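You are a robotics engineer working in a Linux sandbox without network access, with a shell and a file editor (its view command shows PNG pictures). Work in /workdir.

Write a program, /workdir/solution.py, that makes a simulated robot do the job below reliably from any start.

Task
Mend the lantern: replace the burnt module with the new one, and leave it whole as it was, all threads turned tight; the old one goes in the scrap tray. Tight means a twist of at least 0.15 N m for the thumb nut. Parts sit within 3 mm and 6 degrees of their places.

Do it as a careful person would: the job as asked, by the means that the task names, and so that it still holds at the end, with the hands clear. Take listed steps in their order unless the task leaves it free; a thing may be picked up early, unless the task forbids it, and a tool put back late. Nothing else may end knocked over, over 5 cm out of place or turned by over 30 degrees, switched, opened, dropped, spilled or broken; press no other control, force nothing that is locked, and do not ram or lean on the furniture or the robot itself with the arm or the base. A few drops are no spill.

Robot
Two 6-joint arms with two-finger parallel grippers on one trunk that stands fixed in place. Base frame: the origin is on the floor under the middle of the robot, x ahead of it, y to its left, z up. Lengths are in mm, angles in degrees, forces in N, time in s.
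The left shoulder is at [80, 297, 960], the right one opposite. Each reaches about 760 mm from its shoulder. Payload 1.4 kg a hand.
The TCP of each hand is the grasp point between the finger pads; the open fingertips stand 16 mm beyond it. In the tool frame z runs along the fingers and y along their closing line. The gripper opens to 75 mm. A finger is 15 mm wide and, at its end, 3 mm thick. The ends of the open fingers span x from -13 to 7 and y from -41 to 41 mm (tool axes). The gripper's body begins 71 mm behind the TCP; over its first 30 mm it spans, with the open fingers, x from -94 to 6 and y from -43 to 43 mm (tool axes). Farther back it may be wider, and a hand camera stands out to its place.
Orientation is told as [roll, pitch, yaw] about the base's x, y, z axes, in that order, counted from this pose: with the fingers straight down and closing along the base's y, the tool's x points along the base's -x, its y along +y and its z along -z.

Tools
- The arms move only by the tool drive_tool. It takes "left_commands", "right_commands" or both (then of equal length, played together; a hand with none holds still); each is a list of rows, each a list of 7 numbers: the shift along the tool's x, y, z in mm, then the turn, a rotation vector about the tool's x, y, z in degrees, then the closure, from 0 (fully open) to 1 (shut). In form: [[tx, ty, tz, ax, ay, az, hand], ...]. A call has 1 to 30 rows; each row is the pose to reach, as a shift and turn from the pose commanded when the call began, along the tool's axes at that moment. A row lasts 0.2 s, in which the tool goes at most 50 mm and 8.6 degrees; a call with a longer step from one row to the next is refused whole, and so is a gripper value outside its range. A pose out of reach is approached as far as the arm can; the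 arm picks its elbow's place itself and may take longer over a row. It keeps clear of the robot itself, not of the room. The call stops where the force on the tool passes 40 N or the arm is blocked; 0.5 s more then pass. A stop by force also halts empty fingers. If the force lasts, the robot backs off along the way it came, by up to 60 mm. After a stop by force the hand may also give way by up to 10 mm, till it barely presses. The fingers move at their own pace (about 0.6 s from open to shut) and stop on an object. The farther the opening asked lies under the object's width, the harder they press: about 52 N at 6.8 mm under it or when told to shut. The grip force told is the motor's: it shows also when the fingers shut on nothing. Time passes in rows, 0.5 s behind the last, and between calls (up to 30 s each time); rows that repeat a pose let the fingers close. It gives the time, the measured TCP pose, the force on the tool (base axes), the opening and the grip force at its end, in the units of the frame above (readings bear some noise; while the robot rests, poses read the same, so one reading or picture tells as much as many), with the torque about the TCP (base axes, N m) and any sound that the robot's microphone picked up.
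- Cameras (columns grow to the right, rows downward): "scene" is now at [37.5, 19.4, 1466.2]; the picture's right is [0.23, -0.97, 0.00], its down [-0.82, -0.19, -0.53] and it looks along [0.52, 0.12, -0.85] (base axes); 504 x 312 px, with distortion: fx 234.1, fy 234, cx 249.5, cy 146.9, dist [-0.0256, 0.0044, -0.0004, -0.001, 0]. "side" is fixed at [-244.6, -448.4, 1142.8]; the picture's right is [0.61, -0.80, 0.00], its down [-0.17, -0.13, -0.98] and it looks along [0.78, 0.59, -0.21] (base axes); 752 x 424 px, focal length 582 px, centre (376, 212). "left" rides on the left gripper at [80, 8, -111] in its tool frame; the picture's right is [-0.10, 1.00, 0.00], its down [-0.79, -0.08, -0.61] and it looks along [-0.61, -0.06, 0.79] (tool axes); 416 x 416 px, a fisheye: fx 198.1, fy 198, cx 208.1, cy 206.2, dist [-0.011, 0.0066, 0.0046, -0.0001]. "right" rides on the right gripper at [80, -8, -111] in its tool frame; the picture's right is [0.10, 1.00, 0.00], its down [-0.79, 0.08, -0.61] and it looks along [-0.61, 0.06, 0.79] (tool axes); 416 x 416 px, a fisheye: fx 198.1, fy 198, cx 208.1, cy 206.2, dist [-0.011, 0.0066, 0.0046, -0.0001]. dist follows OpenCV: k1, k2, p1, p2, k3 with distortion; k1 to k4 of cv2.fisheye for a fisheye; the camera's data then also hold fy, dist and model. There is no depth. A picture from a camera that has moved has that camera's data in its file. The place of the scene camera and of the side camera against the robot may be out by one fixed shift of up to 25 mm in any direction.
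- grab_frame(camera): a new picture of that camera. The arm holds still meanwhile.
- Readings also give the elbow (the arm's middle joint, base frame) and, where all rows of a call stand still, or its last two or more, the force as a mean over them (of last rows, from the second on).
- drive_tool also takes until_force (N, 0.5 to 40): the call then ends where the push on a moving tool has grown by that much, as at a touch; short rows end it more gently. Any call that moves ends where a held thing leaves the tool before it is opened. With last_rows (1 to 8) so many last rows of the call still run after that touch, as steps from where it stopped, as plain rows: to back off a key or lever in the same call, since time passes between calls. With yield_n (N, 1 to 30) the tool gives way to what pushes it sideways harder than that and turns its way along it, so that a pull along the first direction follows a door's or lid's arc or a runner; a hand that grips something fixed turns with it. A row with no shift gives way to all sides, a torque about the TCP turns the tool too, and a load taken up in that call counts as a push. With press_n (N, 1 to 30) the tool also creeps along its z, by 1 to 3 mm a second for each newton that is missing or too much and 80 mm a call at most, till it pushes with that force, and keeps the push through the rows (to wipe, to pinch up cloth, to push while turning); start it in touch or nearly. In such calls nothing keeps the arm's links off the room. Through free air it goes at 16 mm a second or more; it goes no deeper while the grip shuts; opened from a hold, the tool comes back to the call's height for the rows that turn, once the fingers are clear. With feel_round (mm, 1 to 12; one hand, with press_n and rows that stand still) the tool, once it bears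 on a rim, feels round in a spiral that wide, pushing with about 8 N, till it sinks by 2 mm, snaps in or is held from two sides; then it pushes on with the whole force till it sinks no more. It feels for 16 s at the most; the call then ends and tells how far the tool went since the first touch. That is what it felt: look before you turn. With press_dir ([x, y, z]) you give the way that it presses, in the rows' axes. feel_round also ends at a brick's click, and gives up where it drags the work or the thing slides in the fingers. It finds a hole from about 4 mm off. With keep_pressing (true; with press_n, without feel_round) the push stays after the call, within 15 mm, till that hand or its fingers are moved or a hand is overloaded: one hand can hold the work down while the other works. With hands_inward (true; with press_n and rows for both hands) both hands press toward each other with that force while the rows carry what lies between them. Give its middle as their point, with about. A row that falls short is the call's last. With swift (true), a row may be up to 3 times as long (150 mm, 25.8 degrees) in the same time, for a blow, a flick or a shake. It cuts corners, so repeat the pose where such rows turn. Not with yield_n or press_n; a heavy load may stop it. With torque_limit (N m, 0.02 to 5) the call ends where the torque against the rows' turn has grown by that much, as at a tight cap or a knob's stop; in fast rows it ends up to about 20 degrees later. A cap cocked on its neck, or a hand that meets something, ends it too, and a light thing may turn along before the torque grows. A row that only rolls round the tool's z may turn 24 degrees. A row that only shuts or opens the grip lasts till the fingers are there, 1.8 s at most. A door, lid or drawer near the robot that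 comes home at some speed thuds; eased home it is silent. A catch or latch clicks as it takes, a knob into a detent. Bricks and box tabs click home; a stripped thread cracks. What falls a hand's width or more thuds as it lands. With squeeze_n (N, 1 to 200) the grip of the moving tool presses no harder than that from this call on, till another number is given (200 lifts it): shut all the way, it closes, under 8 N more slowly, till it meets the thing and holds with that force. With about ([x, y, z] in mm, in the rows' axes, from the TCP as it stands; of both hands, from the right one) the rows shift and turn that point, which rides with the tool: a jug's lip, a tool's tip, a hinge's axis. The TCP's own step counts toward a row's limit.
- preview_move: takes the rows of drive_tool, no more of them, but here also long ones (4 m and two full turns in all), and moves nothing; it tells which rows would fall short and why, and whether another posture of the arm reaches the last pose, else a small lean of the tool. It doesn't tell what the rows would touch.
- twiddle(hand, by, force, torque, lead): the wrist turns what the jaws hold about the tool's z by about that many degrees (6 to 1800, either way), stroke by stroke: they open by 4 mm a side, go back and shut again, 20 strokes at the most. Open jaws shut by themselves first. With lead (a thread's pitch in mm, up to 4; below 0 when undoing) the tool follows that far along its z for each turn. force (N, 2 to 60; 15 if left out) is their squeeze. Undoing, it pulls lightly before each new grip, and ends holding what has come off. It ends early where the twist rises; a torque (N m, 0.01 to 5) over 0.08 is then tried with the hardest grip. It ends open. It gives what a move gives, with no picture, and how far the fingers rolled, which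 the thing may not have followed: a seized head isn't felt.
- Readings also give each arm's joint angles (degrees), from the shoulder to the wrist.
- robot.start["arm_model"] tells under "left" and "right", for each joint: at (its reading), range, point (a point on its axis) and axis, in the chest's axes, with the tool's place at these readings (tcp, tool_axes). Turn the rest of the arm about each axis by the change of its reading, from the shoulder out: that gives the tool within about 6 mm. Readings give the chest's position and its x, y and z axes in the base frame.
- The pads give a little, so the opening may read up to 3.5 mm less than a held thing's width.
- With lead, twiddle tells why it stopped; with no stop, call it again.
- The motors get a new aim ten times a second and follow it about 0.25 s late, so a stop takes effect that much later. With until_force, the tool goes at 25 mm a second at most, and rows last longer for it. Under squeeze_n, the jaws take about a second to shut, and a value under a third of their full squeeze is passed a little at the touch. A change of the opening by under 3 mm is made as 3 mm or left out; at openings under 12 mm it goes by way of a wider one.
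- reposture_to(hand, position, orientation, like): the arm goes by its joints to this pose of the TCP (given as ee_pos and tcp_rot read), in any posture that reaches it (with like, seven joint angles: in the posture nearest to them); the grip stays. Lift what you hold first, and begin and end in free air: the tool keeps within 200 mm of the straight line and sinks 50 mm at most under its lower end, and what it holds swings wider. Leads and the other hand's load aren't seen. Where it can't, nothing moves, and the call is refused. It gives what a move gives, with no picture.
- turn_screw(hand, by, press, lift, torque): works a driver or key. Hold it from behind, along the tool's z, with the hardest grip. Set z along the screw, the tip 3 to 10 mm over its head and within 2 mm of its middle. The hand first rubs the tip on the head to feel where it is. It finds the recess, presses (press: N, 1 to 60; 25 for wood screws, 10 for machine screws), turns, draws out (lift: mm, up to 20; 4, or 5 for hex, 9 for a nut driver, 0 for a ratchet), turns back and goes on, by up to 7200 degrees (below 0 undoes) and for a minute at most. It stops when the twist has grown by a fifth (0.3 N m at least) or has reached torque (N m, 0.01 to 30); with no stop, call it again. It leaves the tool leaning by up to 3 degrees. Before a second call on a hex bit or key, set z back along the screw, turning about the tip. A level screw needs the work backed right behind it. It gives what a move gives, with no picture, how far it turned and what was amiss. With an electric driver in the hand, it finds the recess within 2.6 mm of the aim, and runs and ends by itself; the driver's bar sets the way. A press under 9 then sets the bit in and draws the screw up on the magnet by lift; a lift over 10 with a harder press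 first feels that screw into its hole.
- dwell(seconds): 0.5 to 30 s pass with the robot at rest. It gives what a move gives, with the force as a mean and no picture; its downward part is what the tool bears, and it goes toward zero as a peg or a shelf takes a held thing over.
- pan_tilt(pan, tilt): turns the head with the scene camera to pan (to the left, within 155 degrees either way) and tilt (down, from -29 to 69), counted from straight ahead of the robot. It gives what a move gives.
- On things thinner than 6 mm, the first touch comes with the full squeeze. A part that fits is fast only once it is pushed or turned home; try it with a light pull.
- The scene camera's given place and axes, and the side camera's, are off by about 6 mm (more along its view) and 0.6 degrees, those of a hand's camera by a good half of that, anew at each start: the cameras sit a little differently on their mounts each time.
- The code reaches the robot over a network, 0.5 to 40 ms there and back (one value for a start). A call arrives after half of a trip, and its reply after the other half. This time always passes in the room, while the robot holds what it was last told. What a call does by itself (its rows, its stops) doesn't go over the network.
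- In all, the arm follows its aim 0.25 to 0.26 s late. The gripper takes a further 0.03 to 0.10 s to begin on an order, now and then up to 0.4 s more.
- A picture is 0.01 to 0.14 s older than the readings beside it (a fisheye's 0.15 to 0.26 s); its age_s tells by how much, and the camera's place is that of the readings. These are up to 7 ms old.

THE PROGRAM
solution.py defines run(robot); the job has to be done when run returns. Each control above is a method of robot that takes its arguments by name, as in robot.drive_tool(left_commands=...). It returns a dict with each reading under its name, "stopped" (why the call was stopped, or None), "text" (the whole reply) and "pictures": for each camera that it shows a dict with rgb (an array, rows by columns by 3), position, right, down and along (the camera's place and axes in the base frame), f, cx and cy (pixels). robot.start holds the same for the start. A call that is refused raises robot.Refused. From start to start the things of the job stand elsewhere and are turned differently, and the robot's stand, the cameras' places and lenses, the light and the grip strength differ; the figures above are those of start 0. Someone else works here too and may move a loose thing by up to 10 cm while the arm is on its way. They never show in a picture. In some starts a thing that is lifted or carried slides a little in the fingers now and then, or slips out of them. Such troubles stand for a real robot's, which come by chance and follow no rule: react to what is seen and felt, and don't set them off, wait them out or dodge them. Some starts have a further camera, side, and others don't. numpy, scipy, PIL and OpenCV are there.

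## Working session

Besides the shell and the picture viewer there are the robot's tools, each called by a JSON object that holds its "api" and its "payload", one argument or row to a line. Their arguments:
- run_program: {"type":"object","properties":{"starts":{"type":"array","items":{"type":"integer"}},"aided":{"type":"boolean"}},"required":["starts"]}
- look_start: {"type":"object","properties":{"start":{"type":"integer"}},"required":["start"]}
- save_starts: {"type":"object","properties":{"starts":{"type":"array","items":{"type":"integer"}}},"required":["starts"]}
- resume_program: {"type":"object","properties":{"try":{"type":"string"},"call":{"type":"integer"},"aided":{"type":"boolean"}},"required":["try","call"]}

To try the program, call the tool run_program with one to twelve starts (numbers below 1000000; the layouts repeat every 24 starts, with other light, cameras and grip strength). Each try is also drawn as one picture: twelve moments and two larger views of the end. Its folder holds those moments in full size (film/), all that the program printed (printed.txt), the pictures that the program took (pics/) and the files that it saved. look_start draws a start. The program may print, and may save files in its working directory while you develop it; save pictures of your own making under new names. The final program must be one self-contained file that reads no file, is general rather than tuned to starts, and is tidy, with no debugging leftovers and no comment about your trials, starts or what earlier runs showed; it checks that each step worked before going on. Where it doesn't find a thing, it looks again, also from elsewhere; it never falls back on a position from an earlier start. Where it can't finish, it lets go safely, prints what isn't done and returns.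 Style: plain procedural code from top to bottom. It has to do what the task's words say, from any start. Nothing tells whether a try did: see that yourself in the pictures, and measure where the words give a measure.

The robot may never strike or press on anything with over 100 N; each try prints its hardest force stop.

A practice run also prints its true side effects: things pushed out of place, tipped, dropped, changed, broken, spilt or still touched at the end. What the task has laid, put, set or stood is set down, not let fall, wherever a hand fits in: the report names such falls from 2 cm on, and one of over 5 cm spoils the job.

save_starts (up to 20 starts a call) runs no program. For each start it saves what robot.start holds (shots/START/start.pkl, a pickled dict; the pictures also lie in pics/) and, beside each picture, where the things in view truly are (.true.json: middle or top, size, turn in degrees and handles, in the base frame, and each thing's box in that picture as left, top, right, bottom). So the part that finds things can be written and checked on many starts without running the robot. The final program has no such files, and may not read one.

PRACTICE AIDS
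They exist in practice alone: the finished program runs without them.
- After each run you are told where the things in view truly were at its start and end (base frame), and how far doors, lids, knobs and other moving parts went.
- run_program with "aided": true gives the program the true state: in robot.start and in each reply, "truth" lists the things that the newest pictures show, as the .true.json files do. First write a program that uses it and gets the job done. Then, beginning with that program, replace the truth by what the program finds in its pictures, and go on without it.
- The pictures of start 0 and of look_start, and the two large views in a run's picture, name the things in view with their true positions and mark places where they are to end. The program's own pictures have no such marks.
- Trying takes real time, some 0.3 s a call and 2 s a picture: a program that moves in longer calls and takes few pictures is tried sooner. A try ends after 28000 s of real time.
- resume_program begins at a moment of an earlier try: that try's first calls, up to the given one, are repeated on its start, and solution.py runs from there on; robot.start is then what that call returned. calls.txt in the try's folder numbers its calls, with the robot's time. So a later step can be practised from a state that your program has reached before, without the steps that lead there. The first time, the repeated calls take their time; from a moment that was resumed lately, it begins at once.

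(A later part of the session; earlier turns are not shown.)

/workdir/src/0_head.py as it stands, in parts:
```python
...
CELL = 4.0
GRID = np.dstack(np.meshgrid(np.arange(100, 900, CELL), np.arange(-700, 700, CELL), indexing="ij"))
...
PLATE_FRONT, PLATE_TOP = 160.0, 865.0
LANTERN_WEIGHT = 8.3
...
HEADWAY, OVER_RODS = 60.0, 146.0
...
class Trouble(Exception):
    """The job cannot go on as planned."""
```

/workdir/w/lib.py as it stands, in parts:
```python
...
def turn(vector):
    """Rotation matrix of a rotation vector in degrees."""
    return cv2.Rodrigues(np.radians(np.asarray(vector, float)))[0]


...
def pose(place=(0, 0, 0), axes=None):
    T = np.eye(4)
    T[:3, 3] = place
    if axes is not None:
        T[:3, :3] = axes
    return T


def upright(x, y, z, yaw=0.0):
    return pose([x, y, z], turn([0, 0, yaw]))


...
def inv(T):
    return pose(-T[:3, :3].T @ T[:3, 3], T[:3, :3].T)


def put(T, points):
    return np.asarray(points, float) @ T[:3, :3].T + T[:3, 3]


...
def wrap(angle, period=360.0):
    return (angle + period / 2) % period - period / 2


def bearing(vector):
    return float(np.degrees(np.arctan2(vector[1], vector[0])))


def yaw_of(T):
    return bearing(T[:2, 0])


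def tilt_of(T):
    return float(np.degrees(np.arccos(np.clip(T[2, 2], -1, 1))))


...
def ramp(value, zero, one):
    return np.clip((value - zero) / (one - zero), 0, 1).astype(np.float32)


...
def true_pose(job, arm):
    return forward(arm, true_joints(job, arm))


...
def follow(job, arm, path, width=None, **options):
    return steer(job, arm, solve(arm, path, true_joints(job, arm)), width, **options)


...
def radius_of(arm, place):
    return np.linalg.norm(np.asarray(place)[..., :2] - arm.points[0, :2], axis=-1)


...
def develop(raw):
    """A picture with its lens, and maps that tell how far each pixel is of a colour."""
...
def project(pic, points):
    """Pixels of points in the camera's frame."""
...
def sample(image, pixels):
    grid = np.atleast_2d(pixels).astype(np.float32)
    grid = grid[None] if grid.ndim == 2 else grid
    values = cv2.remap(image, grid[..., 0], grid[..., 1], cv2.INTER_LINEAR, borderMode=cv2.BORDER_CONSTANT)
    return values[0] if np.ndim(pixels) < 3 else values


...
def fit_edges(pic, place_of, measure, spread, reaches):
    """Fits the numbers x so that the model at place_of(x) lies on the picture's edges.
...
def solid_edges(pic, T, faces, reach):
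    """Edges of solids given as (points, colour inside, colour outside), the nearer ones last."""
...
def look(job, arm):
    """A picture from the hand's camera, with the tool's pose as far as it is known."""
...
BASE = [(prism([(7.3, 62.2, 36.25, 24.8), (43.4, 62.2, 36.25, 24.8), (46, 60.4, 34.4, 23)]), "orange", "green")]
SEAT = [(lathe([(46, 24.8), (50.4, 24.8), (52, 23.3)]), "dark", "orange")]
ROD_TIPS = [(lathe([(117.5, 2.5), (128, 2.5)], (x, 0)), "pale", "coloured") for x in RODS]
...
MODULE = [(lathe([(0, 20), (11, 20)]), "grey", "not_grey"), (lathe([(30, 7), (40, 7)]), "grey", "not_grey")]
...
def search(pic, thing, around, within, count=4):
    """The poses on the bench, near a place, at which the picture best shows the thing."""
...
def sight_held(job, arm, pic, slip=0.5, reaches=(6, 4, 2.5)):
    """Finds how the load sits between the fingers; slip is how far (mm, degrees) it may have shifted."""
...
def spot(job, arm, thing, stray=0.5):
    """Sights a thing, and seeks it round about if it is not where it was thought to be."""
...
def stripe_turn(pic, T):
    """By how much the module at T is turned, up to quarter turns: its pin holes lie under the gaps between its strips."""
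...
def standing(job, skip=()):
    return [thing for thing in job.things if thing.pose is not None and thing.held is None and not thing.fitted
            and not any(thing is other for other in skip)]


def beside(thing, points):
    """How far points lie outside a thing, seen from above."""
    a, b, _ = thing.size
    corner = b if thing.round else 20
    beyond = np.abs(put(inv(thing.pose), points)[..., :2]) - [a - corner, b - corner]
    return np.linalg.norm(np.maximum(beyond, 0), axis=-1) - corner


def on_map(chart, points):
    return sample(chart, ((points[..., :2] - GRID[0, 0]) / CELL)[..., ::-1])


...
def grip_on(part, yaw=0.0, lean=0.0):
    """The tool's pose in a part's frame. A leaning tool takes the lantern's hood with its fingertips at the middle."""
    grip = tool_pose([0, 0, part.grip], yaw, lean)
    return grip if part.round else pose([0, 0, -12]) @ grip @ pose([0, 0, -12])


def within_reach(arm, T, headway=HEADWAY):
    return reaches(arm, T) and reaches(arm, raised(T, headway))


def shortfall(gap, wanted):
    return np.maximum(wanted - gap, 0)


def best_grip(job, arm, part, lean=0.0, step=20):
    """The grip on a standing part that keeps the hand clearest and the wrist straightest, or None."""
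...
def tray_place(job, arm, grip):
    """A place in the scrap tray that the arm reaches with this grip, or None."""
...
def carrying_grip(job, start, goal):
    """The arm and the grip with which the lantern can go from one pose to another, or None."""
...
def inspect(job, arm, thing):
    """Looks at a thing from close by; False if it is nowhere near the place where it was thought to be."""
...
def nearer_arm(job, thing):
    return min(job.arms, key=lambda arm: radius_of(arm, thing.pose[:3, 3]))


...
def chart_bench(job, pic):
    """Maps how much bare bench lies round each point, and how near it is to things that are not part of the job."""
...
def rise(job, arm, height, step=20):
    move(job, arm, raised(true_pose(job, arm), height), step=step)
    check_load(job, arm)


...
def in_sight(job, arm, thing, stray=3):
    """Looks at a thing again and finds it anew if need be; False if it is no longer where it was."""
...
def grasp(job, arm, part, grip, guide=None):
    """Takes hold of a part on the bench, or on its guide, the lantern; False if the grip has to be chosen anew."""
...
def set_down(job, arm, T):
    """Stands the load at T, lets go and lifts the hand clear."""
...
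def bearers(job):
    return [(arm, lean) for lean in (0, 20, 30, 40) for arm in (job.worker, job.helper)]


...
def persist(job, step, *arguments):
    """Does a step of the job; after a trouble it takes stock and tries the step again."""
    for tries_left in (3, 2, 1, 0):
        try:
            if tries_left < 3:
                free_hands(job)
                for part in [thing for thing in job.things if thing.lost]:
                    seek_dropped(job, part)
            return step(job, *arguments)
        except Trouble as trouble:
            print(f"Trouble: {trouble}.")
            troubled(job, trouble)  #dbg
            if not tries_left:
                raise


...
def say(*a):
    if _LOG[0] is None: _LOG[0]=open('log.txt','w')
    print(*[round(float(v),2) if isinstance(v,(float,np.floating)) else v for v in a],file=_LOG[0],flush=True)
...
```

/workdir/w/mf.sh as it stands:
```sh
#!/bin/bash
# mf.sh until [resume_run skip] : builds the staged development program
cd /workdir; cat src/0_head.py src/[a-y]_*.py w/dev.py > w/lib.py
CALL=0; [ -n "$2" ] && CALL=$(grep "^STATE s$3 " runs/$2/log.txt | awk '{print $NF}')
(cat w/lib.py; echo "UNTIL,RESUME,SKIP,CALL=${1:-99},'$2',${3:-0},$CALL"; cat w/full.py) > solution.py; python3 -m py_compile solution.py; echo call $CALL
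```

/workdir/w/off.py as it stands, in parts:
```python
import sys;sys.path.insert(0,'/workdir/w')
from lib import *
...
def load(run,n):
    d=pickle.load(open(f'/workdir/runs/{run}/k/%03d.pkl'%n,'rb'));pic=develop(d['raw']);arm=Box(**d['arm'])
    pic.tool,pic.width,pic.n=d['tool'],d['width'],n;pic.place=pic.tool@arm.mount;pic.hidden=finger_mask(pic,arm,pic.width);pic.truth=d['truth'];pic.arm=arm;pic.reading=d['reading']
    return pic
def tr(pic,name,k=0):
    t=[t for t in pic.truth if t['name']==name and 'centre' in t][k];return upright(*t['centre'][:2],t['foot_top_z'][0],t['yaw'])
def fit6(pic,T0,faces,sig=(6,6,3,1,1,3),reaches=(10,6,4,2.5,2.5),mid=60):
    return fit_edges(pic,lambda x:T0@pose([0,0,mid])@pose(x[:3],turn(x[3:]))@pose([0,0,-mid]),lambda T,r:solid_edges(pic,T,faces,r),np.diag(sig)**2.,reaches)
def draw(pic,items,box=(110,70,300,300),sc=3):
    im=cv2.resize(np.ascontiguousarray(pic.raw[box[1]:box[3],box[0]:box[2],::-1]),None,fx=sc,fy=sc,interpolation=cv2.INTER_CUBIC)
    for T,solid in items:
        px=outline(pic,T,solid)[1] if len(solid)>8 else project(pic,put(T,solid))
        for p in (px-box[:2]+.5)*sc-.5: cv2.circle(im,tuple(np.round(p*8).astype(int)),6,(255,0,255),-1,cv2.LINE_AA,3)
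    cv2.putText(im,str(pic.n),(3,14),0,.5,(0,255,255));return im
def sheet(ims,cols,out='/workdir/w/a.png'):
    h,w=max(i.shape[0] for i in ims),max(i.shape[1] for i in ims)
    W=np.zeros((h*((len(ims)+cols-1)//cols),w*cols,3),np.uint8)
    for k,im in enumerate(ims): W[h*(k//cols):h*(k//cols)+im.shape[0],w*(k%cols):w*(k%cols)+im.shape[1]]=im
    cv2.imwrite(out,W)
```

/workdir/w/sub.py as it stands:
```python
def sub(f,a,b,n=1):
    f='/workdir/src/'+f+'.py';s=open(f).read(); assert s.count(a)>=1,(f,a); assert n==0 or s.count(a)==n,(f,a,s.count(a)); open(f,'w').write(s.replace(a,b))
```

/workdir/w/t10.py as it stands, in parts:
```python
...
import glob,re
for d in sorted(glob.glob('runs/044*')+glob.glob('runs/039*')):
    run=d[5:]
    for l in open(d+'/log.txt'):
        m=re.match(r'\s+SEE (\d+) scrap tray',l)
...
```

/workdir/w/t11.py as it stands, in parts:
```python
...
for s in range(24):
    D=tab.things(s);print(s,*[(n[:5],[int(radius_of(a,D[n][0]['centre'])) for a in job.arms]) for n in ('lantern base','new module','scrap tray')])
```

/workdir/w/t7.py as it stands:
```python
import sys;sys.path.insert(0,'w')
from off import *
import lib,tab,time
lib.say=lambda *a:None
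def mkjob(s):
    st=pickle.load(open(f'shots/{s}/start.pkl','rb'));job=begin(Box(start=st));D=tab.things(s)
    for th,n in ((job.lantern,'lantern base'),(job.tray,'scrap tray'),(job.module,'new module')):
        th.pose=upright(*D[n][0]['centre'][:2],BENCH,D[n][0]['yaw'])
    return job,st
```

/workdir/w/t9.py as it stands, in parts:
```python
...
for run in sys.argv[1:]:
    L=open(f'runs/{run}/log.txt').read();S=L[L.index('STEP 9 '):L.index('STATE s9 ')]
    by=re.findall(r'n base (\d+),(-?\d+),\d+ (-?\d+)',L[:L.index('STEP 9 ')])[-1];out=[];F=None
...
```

```bash
cd /workdir; cat > w/t12.py <<'E'
import sys;sys.path.insert(0,'/workdir/w')
from off import *
import glob,re
ims=[]
for d in sorted(glob.glob('runs/046*')+glob.glob('runs/044*')):
    run=d[5:];L=open(d+'/log.txt').read()
    if 'STATE s9' not in L: continue
    S=L[L.index('STEP 9 '):L.index('STATE s9 ')];out=[]
    ns=[int(n) for n in re.findall(r'HELD (\d+) new module',S)][1:]
    for k,n in enumerate(ns[:8]):
        pic=load(run,n);D=pickle.load(open(f'{d}/k/%03d.pkl'%n,'rb'))['things']
        held=D['new module8'][1];Lp=D['lantern0'][0];cam=inv(pic.arm.mount)
        fit=fit_edges(pic,lambda x:cam@pose(x[:3],turn(x[3:]))@held,lambda T,r:solid_edges(pic,T,MODULE,r),np.diag([1,.4,1,.3,1,.4])**2,(6,4,2.5))
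        fl=fit6(pic,inv(pic.place)@Lp,BASE+SEAT+ROD_TIPS,sig=(3,3,3,1,1,2))
        rel=yaw_of(inv(fl.T)@fit.T);st=stripe_turn(pic,fit.T)
        try: true=yaw_of(tr(pic,'new module'))-yaw_of(tr(pic,'lantern base'))
        except Exception: continue
        out.append('%.0f/%.1f'%(wrap(rel-true,90),wrap(rel+st-true,90)))
        if k==2 and len(ims)<12: 
            c=project(pic,put(fit.T,[0,0,20])).astype(int);ims.append(draw(pic,[],(c[0]-30,c[1]-40,c[0]+30,c[1]+35),4))
    print(run,*out)
sheet(ims,6)
E
python3 w/t12.py
```

```text
044_start26 -4/-0.3 -4/-0.5 -3/1.4 -4/1.5 -4/5.8 -4/8.5 -4/-1.5 -4/-1.9
044_start33 -2/-1.6 -2/-1.8 -2/-2.5 -2/-2.4 -5/-2.6 -5/-2.5 -5/-0.9 -5/9.4
046_start38 1/-0.8 -1/-2.0 -0/-2.1 -0/-1.9 -0/-1.7 -1/-2.8 -0/-2.0 0/0.3
046_start39 -0/0.7 -3/-0.9 -3/6.5 -3/10.0 -3/11.6 -2/-24.7 -3/-0.8 -1/-0.8
046_start41 -1/0.9 -1/1.5 -1/26.0 -1/11.1 -1/9.1
046_start42 -2/1.8 -2/2.4 -2/9.9 -2/10.8 -2/10.4 -2/-15.5 -2/1.5 -3/-0.1
046_start43 -3/-2.9 -1/-0.5 -2/-0.2 -2/9.6 -2/10.2 -2/10.0 -2/-6.6 -3/-1.9
046_start44 -2/-0.7 -3/-1.7 -2/5.0 -3/9.8 -3/9.9
046_start45 -2/-2.0 -2/-0.7 -2/8.7 -2/0.2 -2/1.5
046_start46 -5/-1.4 -5/-1.0 -7/6.9 -7/8.9 -7/8.1 -8/0.6 -7/-0.2 -7/-0.9
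046_start47 1/2.5 0/2.6 1/3.3 1/3.3 1/3.3
046_start57 -2/1.7 -2/0.8 -2/3.6 -2/10.2 -2/7.4 -2/-16.4 -2/11.6 -2/0.2
046_start61 -2/-0.6 -2/0.5 -2/3.3 -2/11.3 -2/9.4 -2/4.1 -2/-1.4 -2/-0.5
```

View /workdir/w/a.png

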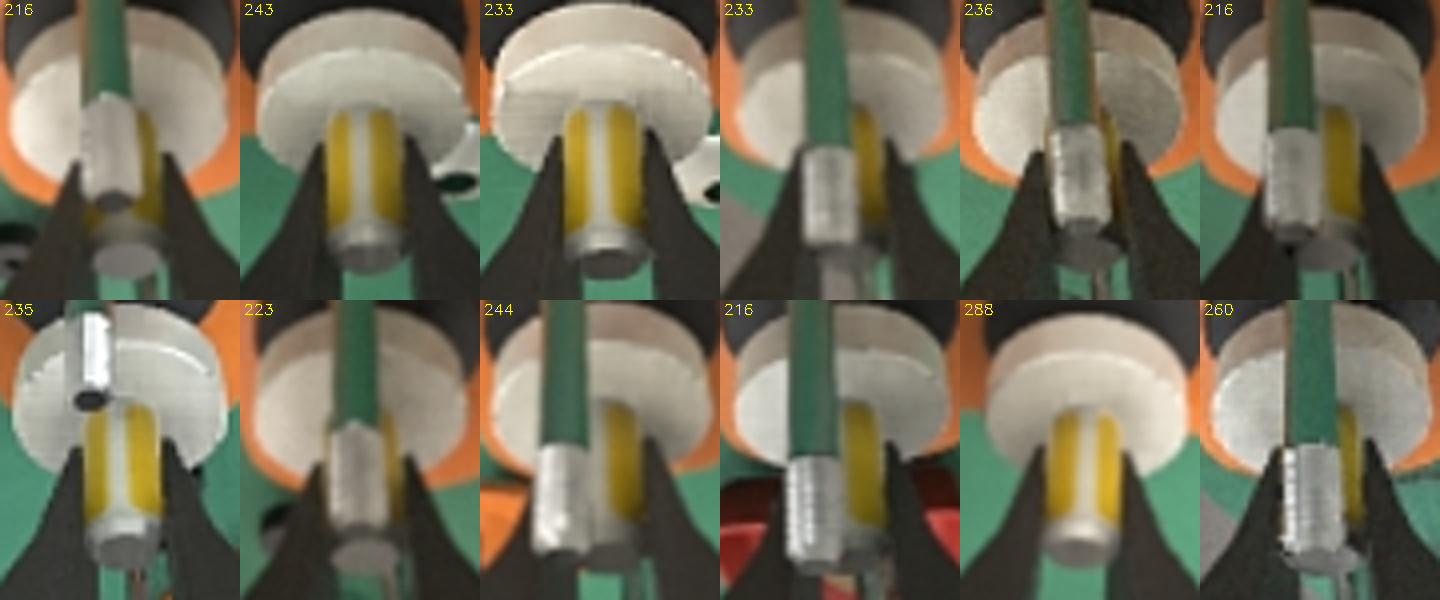

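```bash
cd /workdir; cat > w/t12.py <<'E'
import sys;sys.path.insert(0,'/workdir/w')
from off import *
import glob,re
def st2(pic,T,zs=range(15,25,2)):
    facing=T@upright(0,0,0,bearing(inv(T)[:3,3]));across=np.arange(-9,9.1,.25)
    pts=np.array([np.column_stack([np.sqrt(np.maximum(49-across**2,0)),across,np.full(len(across),z)]) for z in zs])
    y=sample(pic.yellow*pic.not_orange,project(pic,put(facing,pts))).mean(0);y=ramp(y/y.max(),.4,.8)
    filled=np.minimum(np.maximum.accumulate(y),np.maximum.accumulate(y[::-1])[::-1])
    m=across@filled/filled.sum();g=across@(filled-y)/(filled-y).sum()
    return wrap(bearing(inv(T)[:3,3])+np.degrees(np.arcsin((g-m)/7)),90)
E=[]
for d in sorted(glob.glob('runs/046*')+glob.glob('runs/044*')+glob.glob('runs/039*')):
    run=d[5:];L=open(d+'/log.txt').read()
    if 'STATE s9' not in L: continue
    S=L[L.index('STEP 9 '):L.index('STATE s9 ')];out=[]
    ns=[int(n) for n in re.findall(r'HELD (\d+) new module',S)][1:]
    for k,n in enumerate(ns[:2]):
        pic=load(run,n);D=pickle.load(open(f'{d}/k/%03d.pkl'%n,'rb'))['things']
        held=D['new module8'][1];Lp=D['lantern0'][0];cam=inv(pic.arm.mount)
        fit=fit_edges(pic,lambda x:cam@pose(x[:3],turn(x[3:]))@held,lambda T,r:solid_edges(pic,T,MODULE,r),np.diag([1,.4,1,.3,1,.4])**2,(6,4,2.5))
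        fl=fit6(pic,inv(pic.place)@Lp,BASE+SEAT+ROD_TIPS,sig=(3,3,3,1,1,2))
        rel=yaw_of(inv(fl.T)@fit.T)
        try: true=yaw_of(tr(pic,'new module'))-yaw_of(tr(pic,'lantern base'))
        except Exception: continue
        e=[wrap(rel+s-true,90) for s in (0,stripe_turn(pic,fit.T),st2(pic,fit.T),st2(pic,fit.T,range(16,31,2)))];E.append(e);out.append(np.round(e,1))
    print(run,*out)
print(np.mean(E,0),np.std(E,0))
E
python3 w/t12.py
```

```text
039_start1 [1.1 0.8 5.1 5.1] [ 0.8 -3.  -3.1 -3.7]
039_start16 [-1.8 -1.8 -1.7 -1.4] [-1.4 -2.3 -3.9 -3.7]
039_start23 [2.1 2.9 3.7 4.4] [2.  3.4 3.  3.7]
039_start3 [-2.1 -1.   0.  -1.5] [-2.6 -0.9 -0.1 -0.8]
039_start5 [-2.3 -1.2 -1.  -1.7] [-1.4 -0.3  1.1 -0.6]
039_start8 [-1.8 -1.2 -1.3 -1. ] [-2.6 -2.  -2.3 -2.3]
044_start26 [-3.6 -0.3  3.5  3. ] [-3.8 -0.5  2.6  2. ]
044_start33 [-1.7 -1.6 -3.8 -4.4] [-1.6 -1.8 -3.9 -4.5]
046_start38 [ 0.5 -0.8 -1.2 -2.3] [-0.7 -2.  -2.2 -3.1]
046_start39 [-0.4  0.7  2.8  1.8] [-3.3 -0.9  2.5  2.2]
046_start41 [-0.8  0.9  3.1  3.2] [-0.7  1.5  4.1  4.2]
046_start42 [-2.3  1.8  0.9  1. ] [-1.8  2.4  1.   0.9]
046_start43 [-2.9 -2.9 -2.8 -3. ] [-1.4 -0.5  1.   1.9]
046_start44 [-2.1 -0.7  2.3  1. ] [-2.8 -1.7  0.5  0.4]
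046_start45 [-2.4 -2.  -0.9 -2.2] [-1.9 -0.7  1.3 -1.2]
046_start46 [-5.1 -1.4 -0.7 -2.3] [-5.4 -1.  -1.4 -2.3]
046_start47 [0.6 2.5 2.8 3. ] [0.3 2.6 3.4 4.2]
046_start57 [-1.9  1.7  0.7  1.7] [-2.2  0.8  1.8  2.4]
046_start61 [-2.5 -0.6 -2.2 -2.4] [-2.   0.5  4.1 -0.5]
[-1.63 -0.28  0.5   0.02] [1.65 1.66 2.5  2.7 ]
```

```bash
cd /workdir/w; cat > ed.py <<'E'
from sub import sub
# A: elbow limit, steeper leans, re-check after the close look
sub('0_head','''WRIST_TIPPING = -0.5''','''WRIST_TIPPING, STRAIGHTEST_ELBOW = -0.5, 33.0''')
sub('b_arm','''    arm.mount = inv(read_pose''','''    arm.limits[2, 0] = STRAIGHTEST_ELBOW
    arm.mount = inv(read_pose''')
sub('f_handle','''for lean in (0, 20, 30, 40) for arm in''','''for lean in (0, 20, 30, 40, 45, 50) for arm in''')
sub('f_handle','''    if in_sight(job, arm, guide):
        if reach_for''','''    if in_sight(job, arm, guide) and (part.fitted or within_reach(arm, guide.pose @ grip, HEADWAY / 2)):
        if reach_for''')
sub('e_plan','''for lean in (0, 10, -10, 20, -20, 30):''','''for lean in (0, 10, -10, 20, -20, 30, 40):''')
sub('e_plan','''((0, 0), (15, 15), (30, 30), (40, 60), (40, 120), (40, 180))''','''((0, 0), (15, 15), (30, 30), (40, 60), (40, 120), (40, 180), (45, 240))''')
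# B: a turn on the spot
sub('f_handle','''    """Carries the lantern by its hood, just clear of the bench."""
    for _ in range(5):
        goal = choose_place(job)
        way = carrying_grip(job, job.lantern.pose, goal)
        if way and grasp(job, way[0], job.lantern, way[1]):
            job.home = job.lantern.pose if job.home is None else job.home
            follow(job, way[0], [true_pose(job, way[0])] * 4, weight=LANTERN_WEIGHT)
            rise(job, way[0], 14, 5)
            set_down(job, way[0], goal)
            in_sight(job, way[0], job.lantern)
''','''    """Carries the lantern by its hood, just clear of the bench."""
    for _ in range(6):
        goal = choose_place(job)
        stop = next_stop(job, goal)
        arm, grip = carrying_grip(job, job.lantern.pose, stop)
        if grasp(job, arm, job.lantern, grip):
            job.home = job.lantern.pose if job.home is None else job.home
            follow(job, arm, [true_pose(job, arm)] * 4, weight=LANTERN_WEIGHT)
            rise(job, arm, 14, 5)
            set_down(job, arm, stop)
            in_sight(job, arm, job.lantern)
''')
sub('e_plan','''def work_place(job):''','''def next_stop(job, goal):
    """Where the lantern goes next: to its goal if one grip takes it there, else round on the spot."""
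    start = job.lantern.pose
    for T in (goal, *(start @ upright(0, 0, 0, turned) for turned in (90, -90, 180))):
        if carrying_grip(job, start, T) and carrying_grip(job, T, goal):
            return T
    raise Trouble("the lantern is out of reach")


def work_place(job):''')
# C
sub('c_cam','''ramp(np.linalg.norm(contrast, axis=1), 15, 40)''','''ramp(np.linalg.norm(contrast, axis=1), 8, 22)''')
sub('f_handle','''    if not sight_held(job, arm, look(job, arm), 1.5):
        raise Trouble(f"the {arm.load.name} is not seen between the fingers")
''','''    sight_held(job, arm, look(job, arm), 1.5)
''')
sub('d_see','''[1], 2))
    return fit.support >= part.enough / 2
''','''[1], 2))
''')
sub('d_see','''    """The likely poses of a thing in a picture, best first, leaving out places where other things stand."""
    found = [(score, T) for score, T in search(pic, thing, around, within, 8) if score > 0.22
             and''','''    """The likely poses of a thing in a picture, best first, on parts of the bench where nothing else stands."""
    found = [(score, T) for score, T in search(pic, thing, around, within, 8) if score > 0.22
             and T[0, 3] > PLATE_FRONT + 20 and (job.room is None or on_map(job.room, T[None, :3, 3]) > 0)
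             and''')
sub('h_main','''head_shift=np.zeros(3), home=None,''','''head_shift=np.zeros(3), room=None, home=None,''')
sub('e_plan','''            thing.pose = T @ upright(0, 0, 0, turned)
            if inspect(job, nearer_arm(job, thing), thing):
                return T
        thing.pose = last
    raise''','''            thing.pose, thing.lost = T @ upright(0, 0, 0, turned), True
            if inspect(job, nearer_arm(job, thing), thing):
                thing.lost = False
                return T
            thing.pose = last
    raise''')
# D
sub('f_handle','''    T = inv(job.lantern.pose) @ true_pose(job, arm) @ arm.load.held
    say(''','''    T = inv(job.lantern.pose) @ true_pose(job, arm) @ arm.load.held
    if arm.load is job.module and T[2, 3] > job.module.entry + 18:
        job.module.held = job.module.held @ upright(0, 0, 0, 0.6 * stripe_turn(pic, inv(arm.mount) @ job.module.held))
    say(''')
# E: no carrying over other things
sub('e_plan','''def free_place(job, arm, part, grip, taker=None, lean=0.0):''','''def gap_on_way(job, part, cells):
    """How near a part's middle comes to the other things on its way from the lantern to each of some places."""
    start = job.lantern.pose[:2, 3]
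    ways = start + np.linspace(0.2, 1, 9)[:, None, None] * (cells - start)
    return np.min([beside(thing, np.dstack([ways, 0 * ways[..., 0]])) for thing in standing(job, [part, job.lantern])], (0, 1))


def free_place(job, arm, part, grip, taker=None, lean=0.0):''')
sub('e_plan','''                + shortfall(400, radius_of(arm, cells)) + shortfall(400, radius_of(taker, cells)))''','''                + shortfall(400, radius_of(arm, cells)) + shortfall(400, radius_of(taker, cells))
                + 2 * shortfall(gap_on_way(job, part, cells), part.size[0] + 15))''')
E
python3 ed.py; cd ..; w/mf.sh 99; cat > w/t11.py <<'E'
import sys;sys.path.insert(0,'w')
from t7 import *
for s in range(24):
    job,st=mkjob(s);pic=develop(st['pictures']['scene']);chart_bench(job,pic)
    try:
        T=work_place(job);a,g=carrying_grip(job,job.lantern.pose,T);home=job.lantern.pose
        job.lantern.pose=T@upright(0,0,0,180);N=next_stop(job,home);job.lantern.pose=T
        m=[(a_.side,l) for a_,l in bearers(job) if best_grip(job,a_,job.module,l) is not None][:1]
        t=[(a_.side,l) for a_,l in bearers(job) if tray_place(job,a_,grip_on(job.burnt,0,l)) is not None][:1]
        print(s,job.worker.side,T[:2,3],a.side,round(180-tilt_of(g)),'direct' if N is home else 'turn','mod',m,'tray',t)
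    except Trouble as e: print(s,e)
E
python3 w/t11.py
```

```text
call 0
0 left [380. 180.] left 0 direct mod [('left', 0)] tray [('left', 20)]
1 left [360. 140.] left 10 direct mod [('right', 0)] tray [('right', 0)]
2 left [380. 180.] left 0 direct mod [('left', 0)] tray [('left', 20)]
3 right [340. -80.] left 10 turn mod [('left', 0)] tray [('left', 0)]
4 left [360. 140.] left 0 direct mod [('left', 0)] tray [('left', 0)]
5 left [380. 100.] left 20 direct mod [('left', 20)] tray [('right', 30)]
6 left [320. 100.] left 20 direct mod [('left', 0)] tray [('right', 0)]Traceback (most recent call last):
  File "/workdir/w/t11.py", line 6, in <module>
    T=work_place(job);a,g=carrying_grip(job,job.lantern.pose,T);home=job.lantern.pose
  File "/workdir/w/lib.py", line 959, in work_place
    + 2 * shortfall(on_map(job.room, cells), 100) + 2 * shortfall(gaps, 135)
                    ~~~~~~^^^^^^^^^^^^^^^^^
  File "/workdir/w/lib.py", line 786, in on_map
    return sample(chart, ((points[..., :2] - GRID[0, 0]) / CELL)[..., ::-1])
  File "/workdir/w/lib.py", line 415, in sample
    values = cv2.remap(image, grid[..., 0], grid[..., 1], cv2.INTER_LINEAR, borderMode=cv2.BORDER_CONSTANT)
cv2.error: OpenCV(4.12.0) /io/opencv/modules/imgproc/src/imgwarp.cpp:1703: error: (-215:Assertion failed) !_map1.empty() in function 'remap'
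```

```bash
cd /workdir/w; cat > ed.py <<'E'
from sub import sub
sub('e_plan','''    return sample(chart, ((points[..., :2] - GRID[0, 0]) / CELL)[..., ::-1])''','''    cells = np.clip(np.round((points[..., :2] - GRID[0, 0]) / CELL), 0, np.array(chart.shape) - 1).astype(int)
    return chart[cells[..., 0], cells[..., 1]]''')
sub('d_see','on_map(job.room, T[None, :3, 3]) > 0','on_map(job.room, T[:3, 3]) > 0')
sub('h_main','''        except Trouble as trouble:''','''        except (Trouble, job.robot.Refused) as trouble:''')
E
python3 ed.py; cd ..; w/mf.sh 99; sed -i "s/pic=develop(st\['pictures'\]\['scene'\]);chart_bench(job,pic)/pic=develop(st['pictures']['scene']);chart_bench(job,pic)/" w/t11.py; python3 w/t11.py | tail -18
```

```text
call 0
6 left [320. 100.] left 20 direct mod [('left', 0)] tray [('right', 0)]
7 there is no place to work on the lantern
8 right [ 360. -180.] right 0 direct mod [('left', 0)] tray [('left', 20)]
9 left [340. 120.] left 0 direct mod [('left', 0)] tray [('right', 20)]
10 right [ 360. -100.] right 10 direct mod [('left', 0)] tray [('right', 30)]
11 left [380. 180.] left 10 direct mod [('left', 0)] tray [('right', 0)]
12 right [380. -80.] right 0 direct mod [('left', 20)] tray [('right', 30)]
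13 right [ 300. -120.] right 40 turn mod [('left', 0)] tray [('right', 0)]
14 left [360. 100.] left 0 direct mod [('left', 0)] tray [('right', 30)]
15 left [340. 120.] left 0 direct mod [('left', 0)] tray [('left', 30)]
16 left [400. 220.] left 10 direct mod [('left', 45)] tray [('right', 30)]
17 right [ 360. -120.] right 20 direct mod [('left', 0)] tray [('right', 40)]
18 left [380. 220.] left 0 direct mod [('left', 0)] tray [('left', 20)]
19 left [380. 240.] left 0 direct mod [('left', 30)] tray [('left', 20)]
20 left [360. 160.] left 10 direct mod [('left', 0)] tray [('left', 20)]
21 right [ 340. -100.] right 20 direct mod [('right', 0)] tray [('right', 0)]
22 left [380. 240.] left 0 direct mod [('left', 0)] tray [('left', 0)]
23 right [360. -60.] right 0 direct mod [('right', 0)] tray [('right', 0)]
```

```bash
cd /workdir/w; cat > ed.py <<'E'
from sub import sub
sub('e_plan','''T @ upright(0, 0, 0, turned), True''','''T @ upright(0, 0, 0, turned), last is not None''')
E
python3 ed.py; cd ..; w/mf.sh 99; sync
```

```text
call 0
```

{"api": "run_program", "payload": {
  "starts": [40,45,47,65,66,70,89,90,94,71],
  "aided": true
}}

```text
start 40: the program ran to its end; ended at 1054 s after 676 calls; force stops 0; side effects: none; picture: runs/047_start40/film.png
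truly, at the start (base frame, mm): lantern base middle [515.0, 156.0, 804.0], turned -64.0 degrees; new module middle [697.0, 150.0, 760.0], turned -98.0 degrees; cone reflector middle [515.0, 156.0, 811.0], turned -64.0 degrees; lantern globe middle [515.0, 156.0, 818.0], turned -64.0 degrees; lantern hood middle [515.0, 156.0, 860.0], turned -64.0 degrees; thumb nut middle [494.0, 198.0, 863.0], turned -64.0 degrees; thumb nut middle [535.0, 114.0, 863.0], turned -64.0 degrees; burnt module middle [515.0, 156.0, 812.0], turned -64.0 degrees; scrap tray top [599.0, -30.0, 744.0], turned 161.0 degrees; scrap tray middle [599.0, -30.0, 753.0], turned 161.0 degrees
truly, at the end (base frame, mm): lantern base middle [516.0, 166.0, 804.0], turned -61.0 degrees; new module middle [516.0, 165.0, 812.0], turned -61.0 degrees; cone reflector middle [515.0, 165.0, 811.0], turned -61.0 degrees; lantern globe middle [515.0, 165.0, 818.0], turned -60.0 degrees; lantern hood middle [516.0, 165.0, 860.0], turned -61.0 degrees; thumb nut middle [493.0, 207.0, 863.0], turned -71.0 degrees; thumb nut middle [539.0, 125.0, 863.0], turned -36.0 degrees; burnt module middle [605.0, -34.0, 764.0], turned -171.0 degrees; scrap tray top [599.0, -30.0, 744.0], turned 161.0 degrees; round lens middle [485.0, 570.0, 745.0], turned -90.0 degrees; wide reflector middle [575.0, 560.0, 751.0], turned -90.0 degrees
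The lantern is mended.

start 45: the program ran to its end; ended at 995 s after 645 calls; force stops 0; side effects: none; picture: runs/047_start45/film.png
truly, at the start (base frame, mm): lantern base middle [483.0, -52.0, 804.0], turned -25.0 degrees; new module middle [345.0, 85.0, 760.0], turned 165.0 degrees; cone reflector middle [483.0, -52.0, 811.0], turned -25.0 degrees; lantern globe middle [483.0, -52.0, 818.0], turned -25.0 degrees; lantern hood middle [483.0, -52.0, 860.0], turned -25.0 degrees; thumb nut middle [440.0, -32.0, 863.0], turned -25.0 degrees; thumb nut middle [526.0, -72.0, 863.0], turned -25.0 degrees; burnt module middle [483.0, -52.0, 812.0], turned -25.0 degrees; scrap tray top [515.0, -220.0, 744.0], turned -90.0 degrees; scrap tray middle [515.0, -220.0, 753.0], turned -90.0 degrees; leaflet middle [701.0, -40.0, 873.0], turned -88.0 degrees
truly, at the end (base frame, mm): lantern base middle [467.0, -58.0, 804.0], turned -25.0 degrees; new module middle [466.0, -58.0, 812.0], turned 155.0 degrees; cone reflector middle [466.0, -58.0, 811.0], turned -23.0 degrees; lantern globe middle [466.0, -59.0, 818.0], turned -22.0 degrees; lantern hood middle [466.0, -58.0, 860.0], turned -25.0 degrees; thumb nut middle [424.0, -39.0, 863.0], turned -27.0 degrees; thumb nut middle [509.0, -78.0, 863.0], turned -25.0 degrees; burnt module middle [504.0, -222.0, 764.0], turned -50.0 degrees; scrap tray top [515.0, -220.0, 744.0], turned -90.0 degrees; round lens middle [335.0, 470.0, 745.0], turned -90.0 degrees; wide reflector middle [425.0, 460.0, 751.0], turned -90.0 degrees; torch head middle [495.0, 540.0, 761.0], turned -90.0 degrees; torch bezel middle [515.0, 440.0, 750.0], turned -90.0 degrees; tail cap middle [325.0, 810.0,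 755.0], turned -78.0 degrees
The lantern is mended.

start 47: the program ran to its end; ended at 1013 s after 656 calls; force stops 0; side effects: none; picture: runs/047_start47/film.png
truly, at the start (base frame, mm): lantern base middle [363.0, -35.0, 804.0], turned -84.0 degrees; new module middle [298.0, -318.0, 760.0], turned -138.0 degrees; cone reflector middle [363.0, -35.0, 811.0], turned -84.0 degrees; lantern globe middle [363.0, -35.0, 818.0], turned -84.0 degrees; lantern hood middle [363.0, -35.0, 860.0], turned -84.0 degrees; thumb nut middle [358.0, 12.0, 863.0], turned -84.0 degrees; thumb nut middle [368.0, -82.0, 863.0], turned -84.0 degrees; burnt module middle [363.0, -35.0, 812.0], turned -84.0 degrees; scrap tray top [404.0, -262.0, 744.0], turned 90.0 degrees; scrap tray middle [404.0, -262.0, 753.0], turned 90.0 degrees
truly, at the end (base frame, mm): lantern base middle [354.0, -24.0, 804.0], turned -84.0 degrees; new module middle [354.0, -25.0, 812.0], turned -85.0 degrees; cone reflector middle [354.0, -25.0, 811.0], turned -82.0 degrees; lantern globe middle [354.0, -24.0, 818.0], turned -83.0 degrees; lantern hood middle [354.0, -24.0, 860.0], turned -84.0 degrees; thumb nut middle [349.0, 23.0, 863.0], turned -48.0 degrees; thumb nut middle [359.0, -71.0, 863.0], turned -91.0 degrees; burnt module middle [410.0, -264.0, 764.0], turned -172.0 degrees; scrap tray top [404.0, -262.0, 744.0], turned 90.0 degrees; scrap tray middle [404.0, -262.0, 753.0], turned 90.0 degrees
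The lantern is mended.

start 65: the program ran to its end; ended at 902 s after 542 calls; force stops 1, the hardest at 40 N; side effects: none; picture: runs/047_start65/film.png
truly, at the start (base frame, mm): lantern base middle [449.0, -9.0, 804.0], turned -95.0 degrees; new module middle [411.0, 108.0, 760.0], turned -164.0 degrees; cone reflector middle [449.0, -9.0, 811.0], turned -95.0 degrees; lantern globe middle [449.0, -9.0, 818.0], turned -95.0 degrees; lantern hood middle [449.0, -9.0, 860.0], turned -95.0 degrees; thumb nut middle [453.0, 37.0, 863.0], turned -95.0 degrees; thumb nut middle [445.0, -56.0, 863.0], turned -95.0 degrees; burnt module middle [449.0, -9.0, 812.0], turned -95.0 degrees; scrap tray top [618.0, -51.0, 744.0], turned 149.0 degrees; scrap tray middle [618.0, -51.0, 753.0], turned 149.0 degrees
truly, at the end (base frame, mm): lantern base middle [369.0, 283.0, 804.0], turned -92.0 degrees; new module middle [369.0, 283.0, 812.0], turned 89.0 degrees; cone reflector middle [370.0, 283.0, 811.0], turned -91.0 degrees; lantern globe middle [369.0, 283.0, 818.0], turned -91.0 degrees; lantern hood middle [369.0, 282.0, 860.0], turned -91.0 degrees; thumb nut middle [356.0, 305.0, 863.0], turned -17.0 degrees; thumb nut middle [367.0, 236.0, 864.0], turned 121.0 degrees; burnt module middle [619.0, -47.0, 764.0], turned 125.0 degrees; scrap tray top [618.0, -51.0, 744.0], turned 149.0 degrees; round lens middle [435.0, 520.0, 745.0], turned -90.0 degrees; wide reflector middle [525.0, 510.0, 751.0], turned -90.0 degrees
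Trouble: a thumb nut is not on its rod.
Trouble: the thumb nut was not found.
Trouble: the arm was stopped on its way.
Trouble: the thumb nut was not found.
Given up: the thumb nut was not found.
Not done: the thumb nut is not in its place; a thumb nut is not tight; the lantern is not back where it stood.

start 66: the program ran to its end; ended at 976 s after 633 calls; force stops 0; side effects: none; picture: runs/047_start66/film.png
truly, at the start (base frame, mm): lantern base middle [391.0, 258.0, 804.0], turned -58.0 degrees; new module middle [383.0, 56.0, 760.0], turned 104.0 degrees; cone reflector middle [391.0, 258.0, 811.0], turned -58.0 degrees; lantern globe middle [391.0, 258.0, 818.0], turned -58.0 degrees; lantern hood middle [391.0, 258.0, 860.0], turned -58.0 degrees; thumb nut middle [366.0, 298.0, 863.0], turned -58.0 degrees; thumb nut middle [416.0, 218.0, 863.0], turned -58.0 degrees; burnt module middle [391.0, 258.0, 812.0], turned -58.0 degrees; scrap tray top [505.0, 48.0, 744.0], turned -142.0 degrees; round lens middle [285.0, 520.0, 745.0], turned -90.0 degrees; wide reflector middle [375.0, 510.0, 751.0], turned -90.0 degrees; torch bezel middle [465.0, 490.0, 750.0], turned -90.0 degrees; torch head middle [445.0, 590.0, 761.0], turned -90.0 degrees; scrap tray middle [505.0, 48.0, 753.0], turned -142.0 degrees
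truly, at the end (base frame, mm): lantern base middle [398.0, 253.0, 804.0], turned -56.0 degrees; new module middle [398.0, 253.0, 812.0], turned 124.0 degrees; cone reflector middle [398.0, 253.0, 811.0], turned -56.0 degrees; lantern globe middle [398.0, 253.0, 818.0], turned -56.0 degrees; lantern hood middle [398.0, 253.0, 860.0], turned -56.0 degrees; thumb nut middle [372.0, 292.0, 863.0], turned -51.0 degrees; thumb nut middle [425.0, 214.0, 863.0], turned -33.0 degrees; burnt module middle [506.0, 45.0, 764.0], turned 148.0 degrees; scrap tray top [505.0, 48.0, 744.0], turned -142.0 degrees; round lens middle [285.0, 520.0, 745.0], turned -90.0 degrees; wide reflector middle [375.0, 510.0, 751.0], turned -90.0 degrees; torch head middle [445.0, 590.0, 761.0], turned -90.0 degrees; torch bezel middle [465.0, 490.0, 750.0], turned -90.0 degrees
The lantern is mended.

start 70: the program ran to its end; ended at 957 s after 641 calls; force stops 0; side effects: none; picture: runs/047_start70/film.png
truly, at the start (base frame, mm): lantern base middle [386.0, 221.0, 804.0], turned -123.0 degrees; new module middle [443.0, 415.0, 760.0], turned -163.0 degrees; cone reflector middle [386.0, 221.0, 811.0], turned -123.0 degrees; lantern globe middle [386.0, 221.0, 818.0], turned -123.0 degrees; lantern hood middle [386.0, 221.0, 860.0], turned -123.0 degrees; thumb nut middle [412.0, 260.0, 863.0], turned -123.0 degrees; thumb nut middle [361.0, 181.0, 863.0], turned -123.0 degrees; burnt module middle [386.0, 221.0, 812.0], turned -123.0 degrees; scrap tray top [397.0, 40.0, 744.0], turned 96.0 degrees; scrap tray middle [397.0, 40.0, 753.0], turned 96.0 degrees; round lens middle [285.0, 670.0, 745.0], turned -90.0 degrees; wide reflector middle [375.0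, 660.0, 751.0], turned -90.0 degrees
truly, at the end (base frame, mm): lantern base middle [387.0, 219.0, 804.0], turned -126.0 degrees; new module middle [387.0, 219.0, 812.0], turned 54.0 degrees; cone reflector middle [387.0, 220.0, 811.0], turned -124.0 degrees; lantern globe middle [387.0, 219.0, 818.0], turned -122.0 degrees; lantern hood middle [387.0, 219.0, 860.0], turned -127.0 degrees; thumb nut middle [415.0, 257.0, 863.0], turned -144.0 degrees; thumb nut middle [360.0, 181.0, 863.0], turned -150.0 degrees; burnt module middle [404.0, 38.0, 764.0], turned -40.0 degrees; scrap tray top [397.0, 40.0, 744.0], turned 96.0 degrees; round lens middle [285.0, 670.0, 745.0], turned -90.0 degrees; wide reflector middle [375.0, 660.0, 751.0], turned -90.0 degrees; torch bezel middle [465.0, 640.0, 750.0], turned -90.0 degrees; torch head middle [445.0, 740.0, 761.0], turned -90.0 degrees
The lantern is mended.

start 89: the program ran to its end; ended at 1000 s after 623 calls; force stops 0; side effects: none; picture: runs/047_start89/film.png
truly, at the start (base frame, mm): lantern base middle [449.0, -9.0, 804.0], turned -95.0 degrees; new module middle [411.0, 108.0, 760.0], turned -164.0 degrees; cone reflector middle [449.0, -9.0, 811.0], turned -95.0 degrees; lantern globe middle [449.0, -9.0, 818.0], turned -95.0 degrees; lantern hood middle [449.0, -9.0, 860.0], turned -95.0 degrees; thumb nut middle [453.0, 37.0, 863.0], turned -95.0 degrees; thumb nut middle [445.0, -56.0, 863.0], turned -95.0 degrees; burnt module middle [449.0, -9.0, 812.0], turned -95.0 degrees; scrap tray top [618.0, -51.0, 744.0], turned 149.0 degrees; scrap tray middle [618.0, -51.0, 753.0], turned 149.0 degrees
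truly, at the end (base frame, mm): lantern base middle [443.0, -12.0, 804.0], turned -97.0 degrees; new module middle [443.0, -12.0, 812.0], turned 83.0 degrees; cone reflector middle [442.0, -12.0, 811.0], turned -98.0 degrees; lantern globe middle [442.0, -12.0, 818.0], turned -97.0 degrees; lantern hood middle [442.0, -12.0, 860.0], turned -98.0 degrees; thumb nut middle [449.0, 34.0, 863.0], turned -82.0 degrees; thumb nut middle [437.0, -59.0, 863.0], turned -80.0 degrees; burnt module middle [617.0, -47.0, 764.0], turned -54.0 degrees; scrap tray top [618.0, -51.0, 744.0], turned 149.0 degrees; round lens middle [435.0, 520.0, 745.0], turned -90.0 degrees; wide reflector middle [525.0, 510.0, 751.0], turned -90.0 degrees
The lantern is mended.

start 90: the program ran to its end; ended at 961 s after 616 calls; force stops 0; side effects: none; picture: runs/047_start90/film.png
truly, at the start (base frame, mm): lantern base middle [391.0, 258.0, 804.0], turned -58.0 degrees; new module middle [383.0, 56.0, 760.0], turned 104.0 degrees; cone reflector middle [391.0, 258.0, 811.0], turned -58.0 degrees; lantern globe middle [391.0, 258.0, 818.0], turned -58.0 degrees; lantern hood middle [391.0, 258.0, 860.0], turned -58.0 degrees; thumb nut middle [366.0, 298.0, 863.0], turned -58.0 degrees; thumb nut middle [416.0, 218.0, 863.0], turned -58.0 degrees; burnt module middle [391.0, 258.0, 812.0], turned -58.0 degrees; scrap tray top [505.0, 48.0, 744.0], turned -142.0 degrees; wide reflector middle [375.0, 510.0, 751.0], turned -90.0 degrees; round lens middle [285.0, 520.0, 745.0], turned -90.0 degrees; torch bezel middle [465.0, 490.0, 750.0], turned -90.0 degrees; scrap tray middle [505.0, 48.0, 753.0], turned -142.0 degrees; torch head middle [445.0, 590.0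, 761.0], turned -90.0 degrees
truly, at the end (base frame, mm): lantern base middle [394.0, 253.0, 804.0], turned -56.0 degrees; new module middle [394.0, 253.0, 812.0], turned 125.0 degrees; cone reflector middle [394.0, 253.0, 811.0], turned -58.0 degrees; lantern globe middle [394.0, 253.0, 818.0], turned -56.0 degrees; lantern hood middle [394.0, 253.0, 860.0], turned -56.0 degrees; thumb nut middle [368.0, 292.0, 863.0], turned -73.0 degrees; thumb nut middle [421.0, 214.0, 863.0], turned -25.0 degrees; burnt module middle [505.0, 46.0, 764.0], turned 148.0 degrees; scrap tray top [505.0, 48.0, 744.0], turned -142.0 degrees; round lens middle [285.0, 520.0, 745.0], turned -90.0 degrees; wide reflector middle [375.0, 510.0, 751.0], turned -90.0 degrees; torch head middle [445.0, 590.0, 761.0], turned -90.0 degrees; torch bezel middle [465.0, 490.0, 750.0], turned -90.0 degrees
The lantern is mended.

start 94: the program ran to its end; ended at 958 s after 617 calls; force stops 0; side effects: none; picture: runs/047_start94/film.png
truly, at the start (base frame, mm): lantern base middle [386.0, 221.0, 804.0], turned -123.0 degrees; new module middle [443.0, 415.0, 760.0], turned -163.0 degrees; cone reflector middle [386.0, 221.0, 811.0], turned -123.0 degrees; lantern globe middle [386.0, 221.0, 818.0], turned -123.0 degrees; lantern hood middle [386.0, 221.0, 860.0], turned -123.0 degrees; thumb nut middle [412.0, 260.0, 863.0], turned -123.0 degrees; thumb nut middle [361.0, 181.0, 863.0], turned -123.0 degrees; burnt module middle [386.0, 221.0, 812.0], turned -123.0 degrees; scrap tray top [397.0, 40.0, 744.0], turned 96.0 degrees; scrap tray middle [397.0, 40.0, 753.0], turned 96.0 degrees; wide reflector middle [375.0, 660.0, 751.0], turned -90.0 degrees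; round lens middle [285.0, 670.0, 745.0], turned -90.0 degrees; torch bezel middle [465.0, 640.0, 750.0], turned -90.0 degrees
truly, at the end (base frame, mm): lantern base middle [386.0, 223.0, 804.0], turned -126.0 degrees; new module middle [386.0, 223.0, 812.0], turned 54.0 degrees; cone reflector middle [386.0, 223.0, 811.0], turned -123.0 degrees; lantern globe middle [386.0, 223.0, 818.0], turned -123.0 degrees; lantern hood middle [386.0, 223.0, 860.0], turned -126.0 degrees; thumb nut middle [414.0, 261.0, 863.0], turned -128.0 degrees; thumb nut middle [359.0, 185.0, 863.0], turned -169.0 degrees; burnt module middle [401.0, 37.0, 764.0], turned -37.0 degrees; scrap tray top [397.0, 40.0, 744.0], turned 96.0 degrees; round lens middle [285.0, 670.0, 745.0], turned -90.0 degrees; wide reflector middle [375.0, 660.0, 751.0], turned -90.0 degrees; torch bezel middle [465.0, 640.0, 750.0], turned -90.0 degrees; torch head middle [445.0, 740.0, 761.0], turned -90.0 degrees
The lantern is mended.

start 71: the program ran to its end; ended at 946 s after 601 calls; force stops 0; side effects: none; picture: runs/047_start71/film.png
truly, at the start (base frame, mm): lantern base middle [363.0, -35.0, 804.0], turned -84.0 degrees; new module middle [298.0, -318.0, 760.0], turned -138.0 degrees; cone reflector middle [363.0, -35.0, 811.0], turned -84.0 degrees; lantern globe middle [363.0, -35.0, 818.0], turned -84.0 degrees; lantern hood middle [363.0, -35.0, 860.0], turned -84.0 degrees; thumb nut middle [358.0, 12.0, 863.0], turned -84.0 degrees; thumb nut middle [368.0, -82.0, 863.0], turned -84.0 degrees; burnt module middle [363.0, -35.0, 812.0], turned -84.0 degrees; scrap tray top [404.0, -262.0, 744.0], turned 90.0 degrees; scrap tray middle [404.0,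 -262.0, 753.0], turned 90.0 degrees; leaflet middle [643.0, -392.0, 873.0], turned -135.0 degrees
truly, at the end (base frame, mm): lantern base middle [357.0, -21.0, 804.0], turned -85.0 degrees; new module middle [357.0, -21.0, 812.0], turned -84.0 degrees; cone reflector middle [357.0, -21.0, 811.0], turned -84.0 degrees; lantern globe middle [357.0, -22.0, 818.0], turned -83.0 degrees; lantern hood middle [358.0, -22.0, 860.0], turned -85.0 degrees; thumb nut middle [353.0, 25.0, 863.0], turned -63.0 degrees; thumb nut middle [362.0, -68.0, 863.0], turned 81.0 degrees; burnt module middle [406.0, -263.0, 764.0], turned -173.0 degrees; scrap tray top [404.0, -262.0, 744.0], turned 90.0 degrees; scrap tray middle [404.0, -262.0, 753.0], turned 90.0 degrees
The lantern is mended.
```

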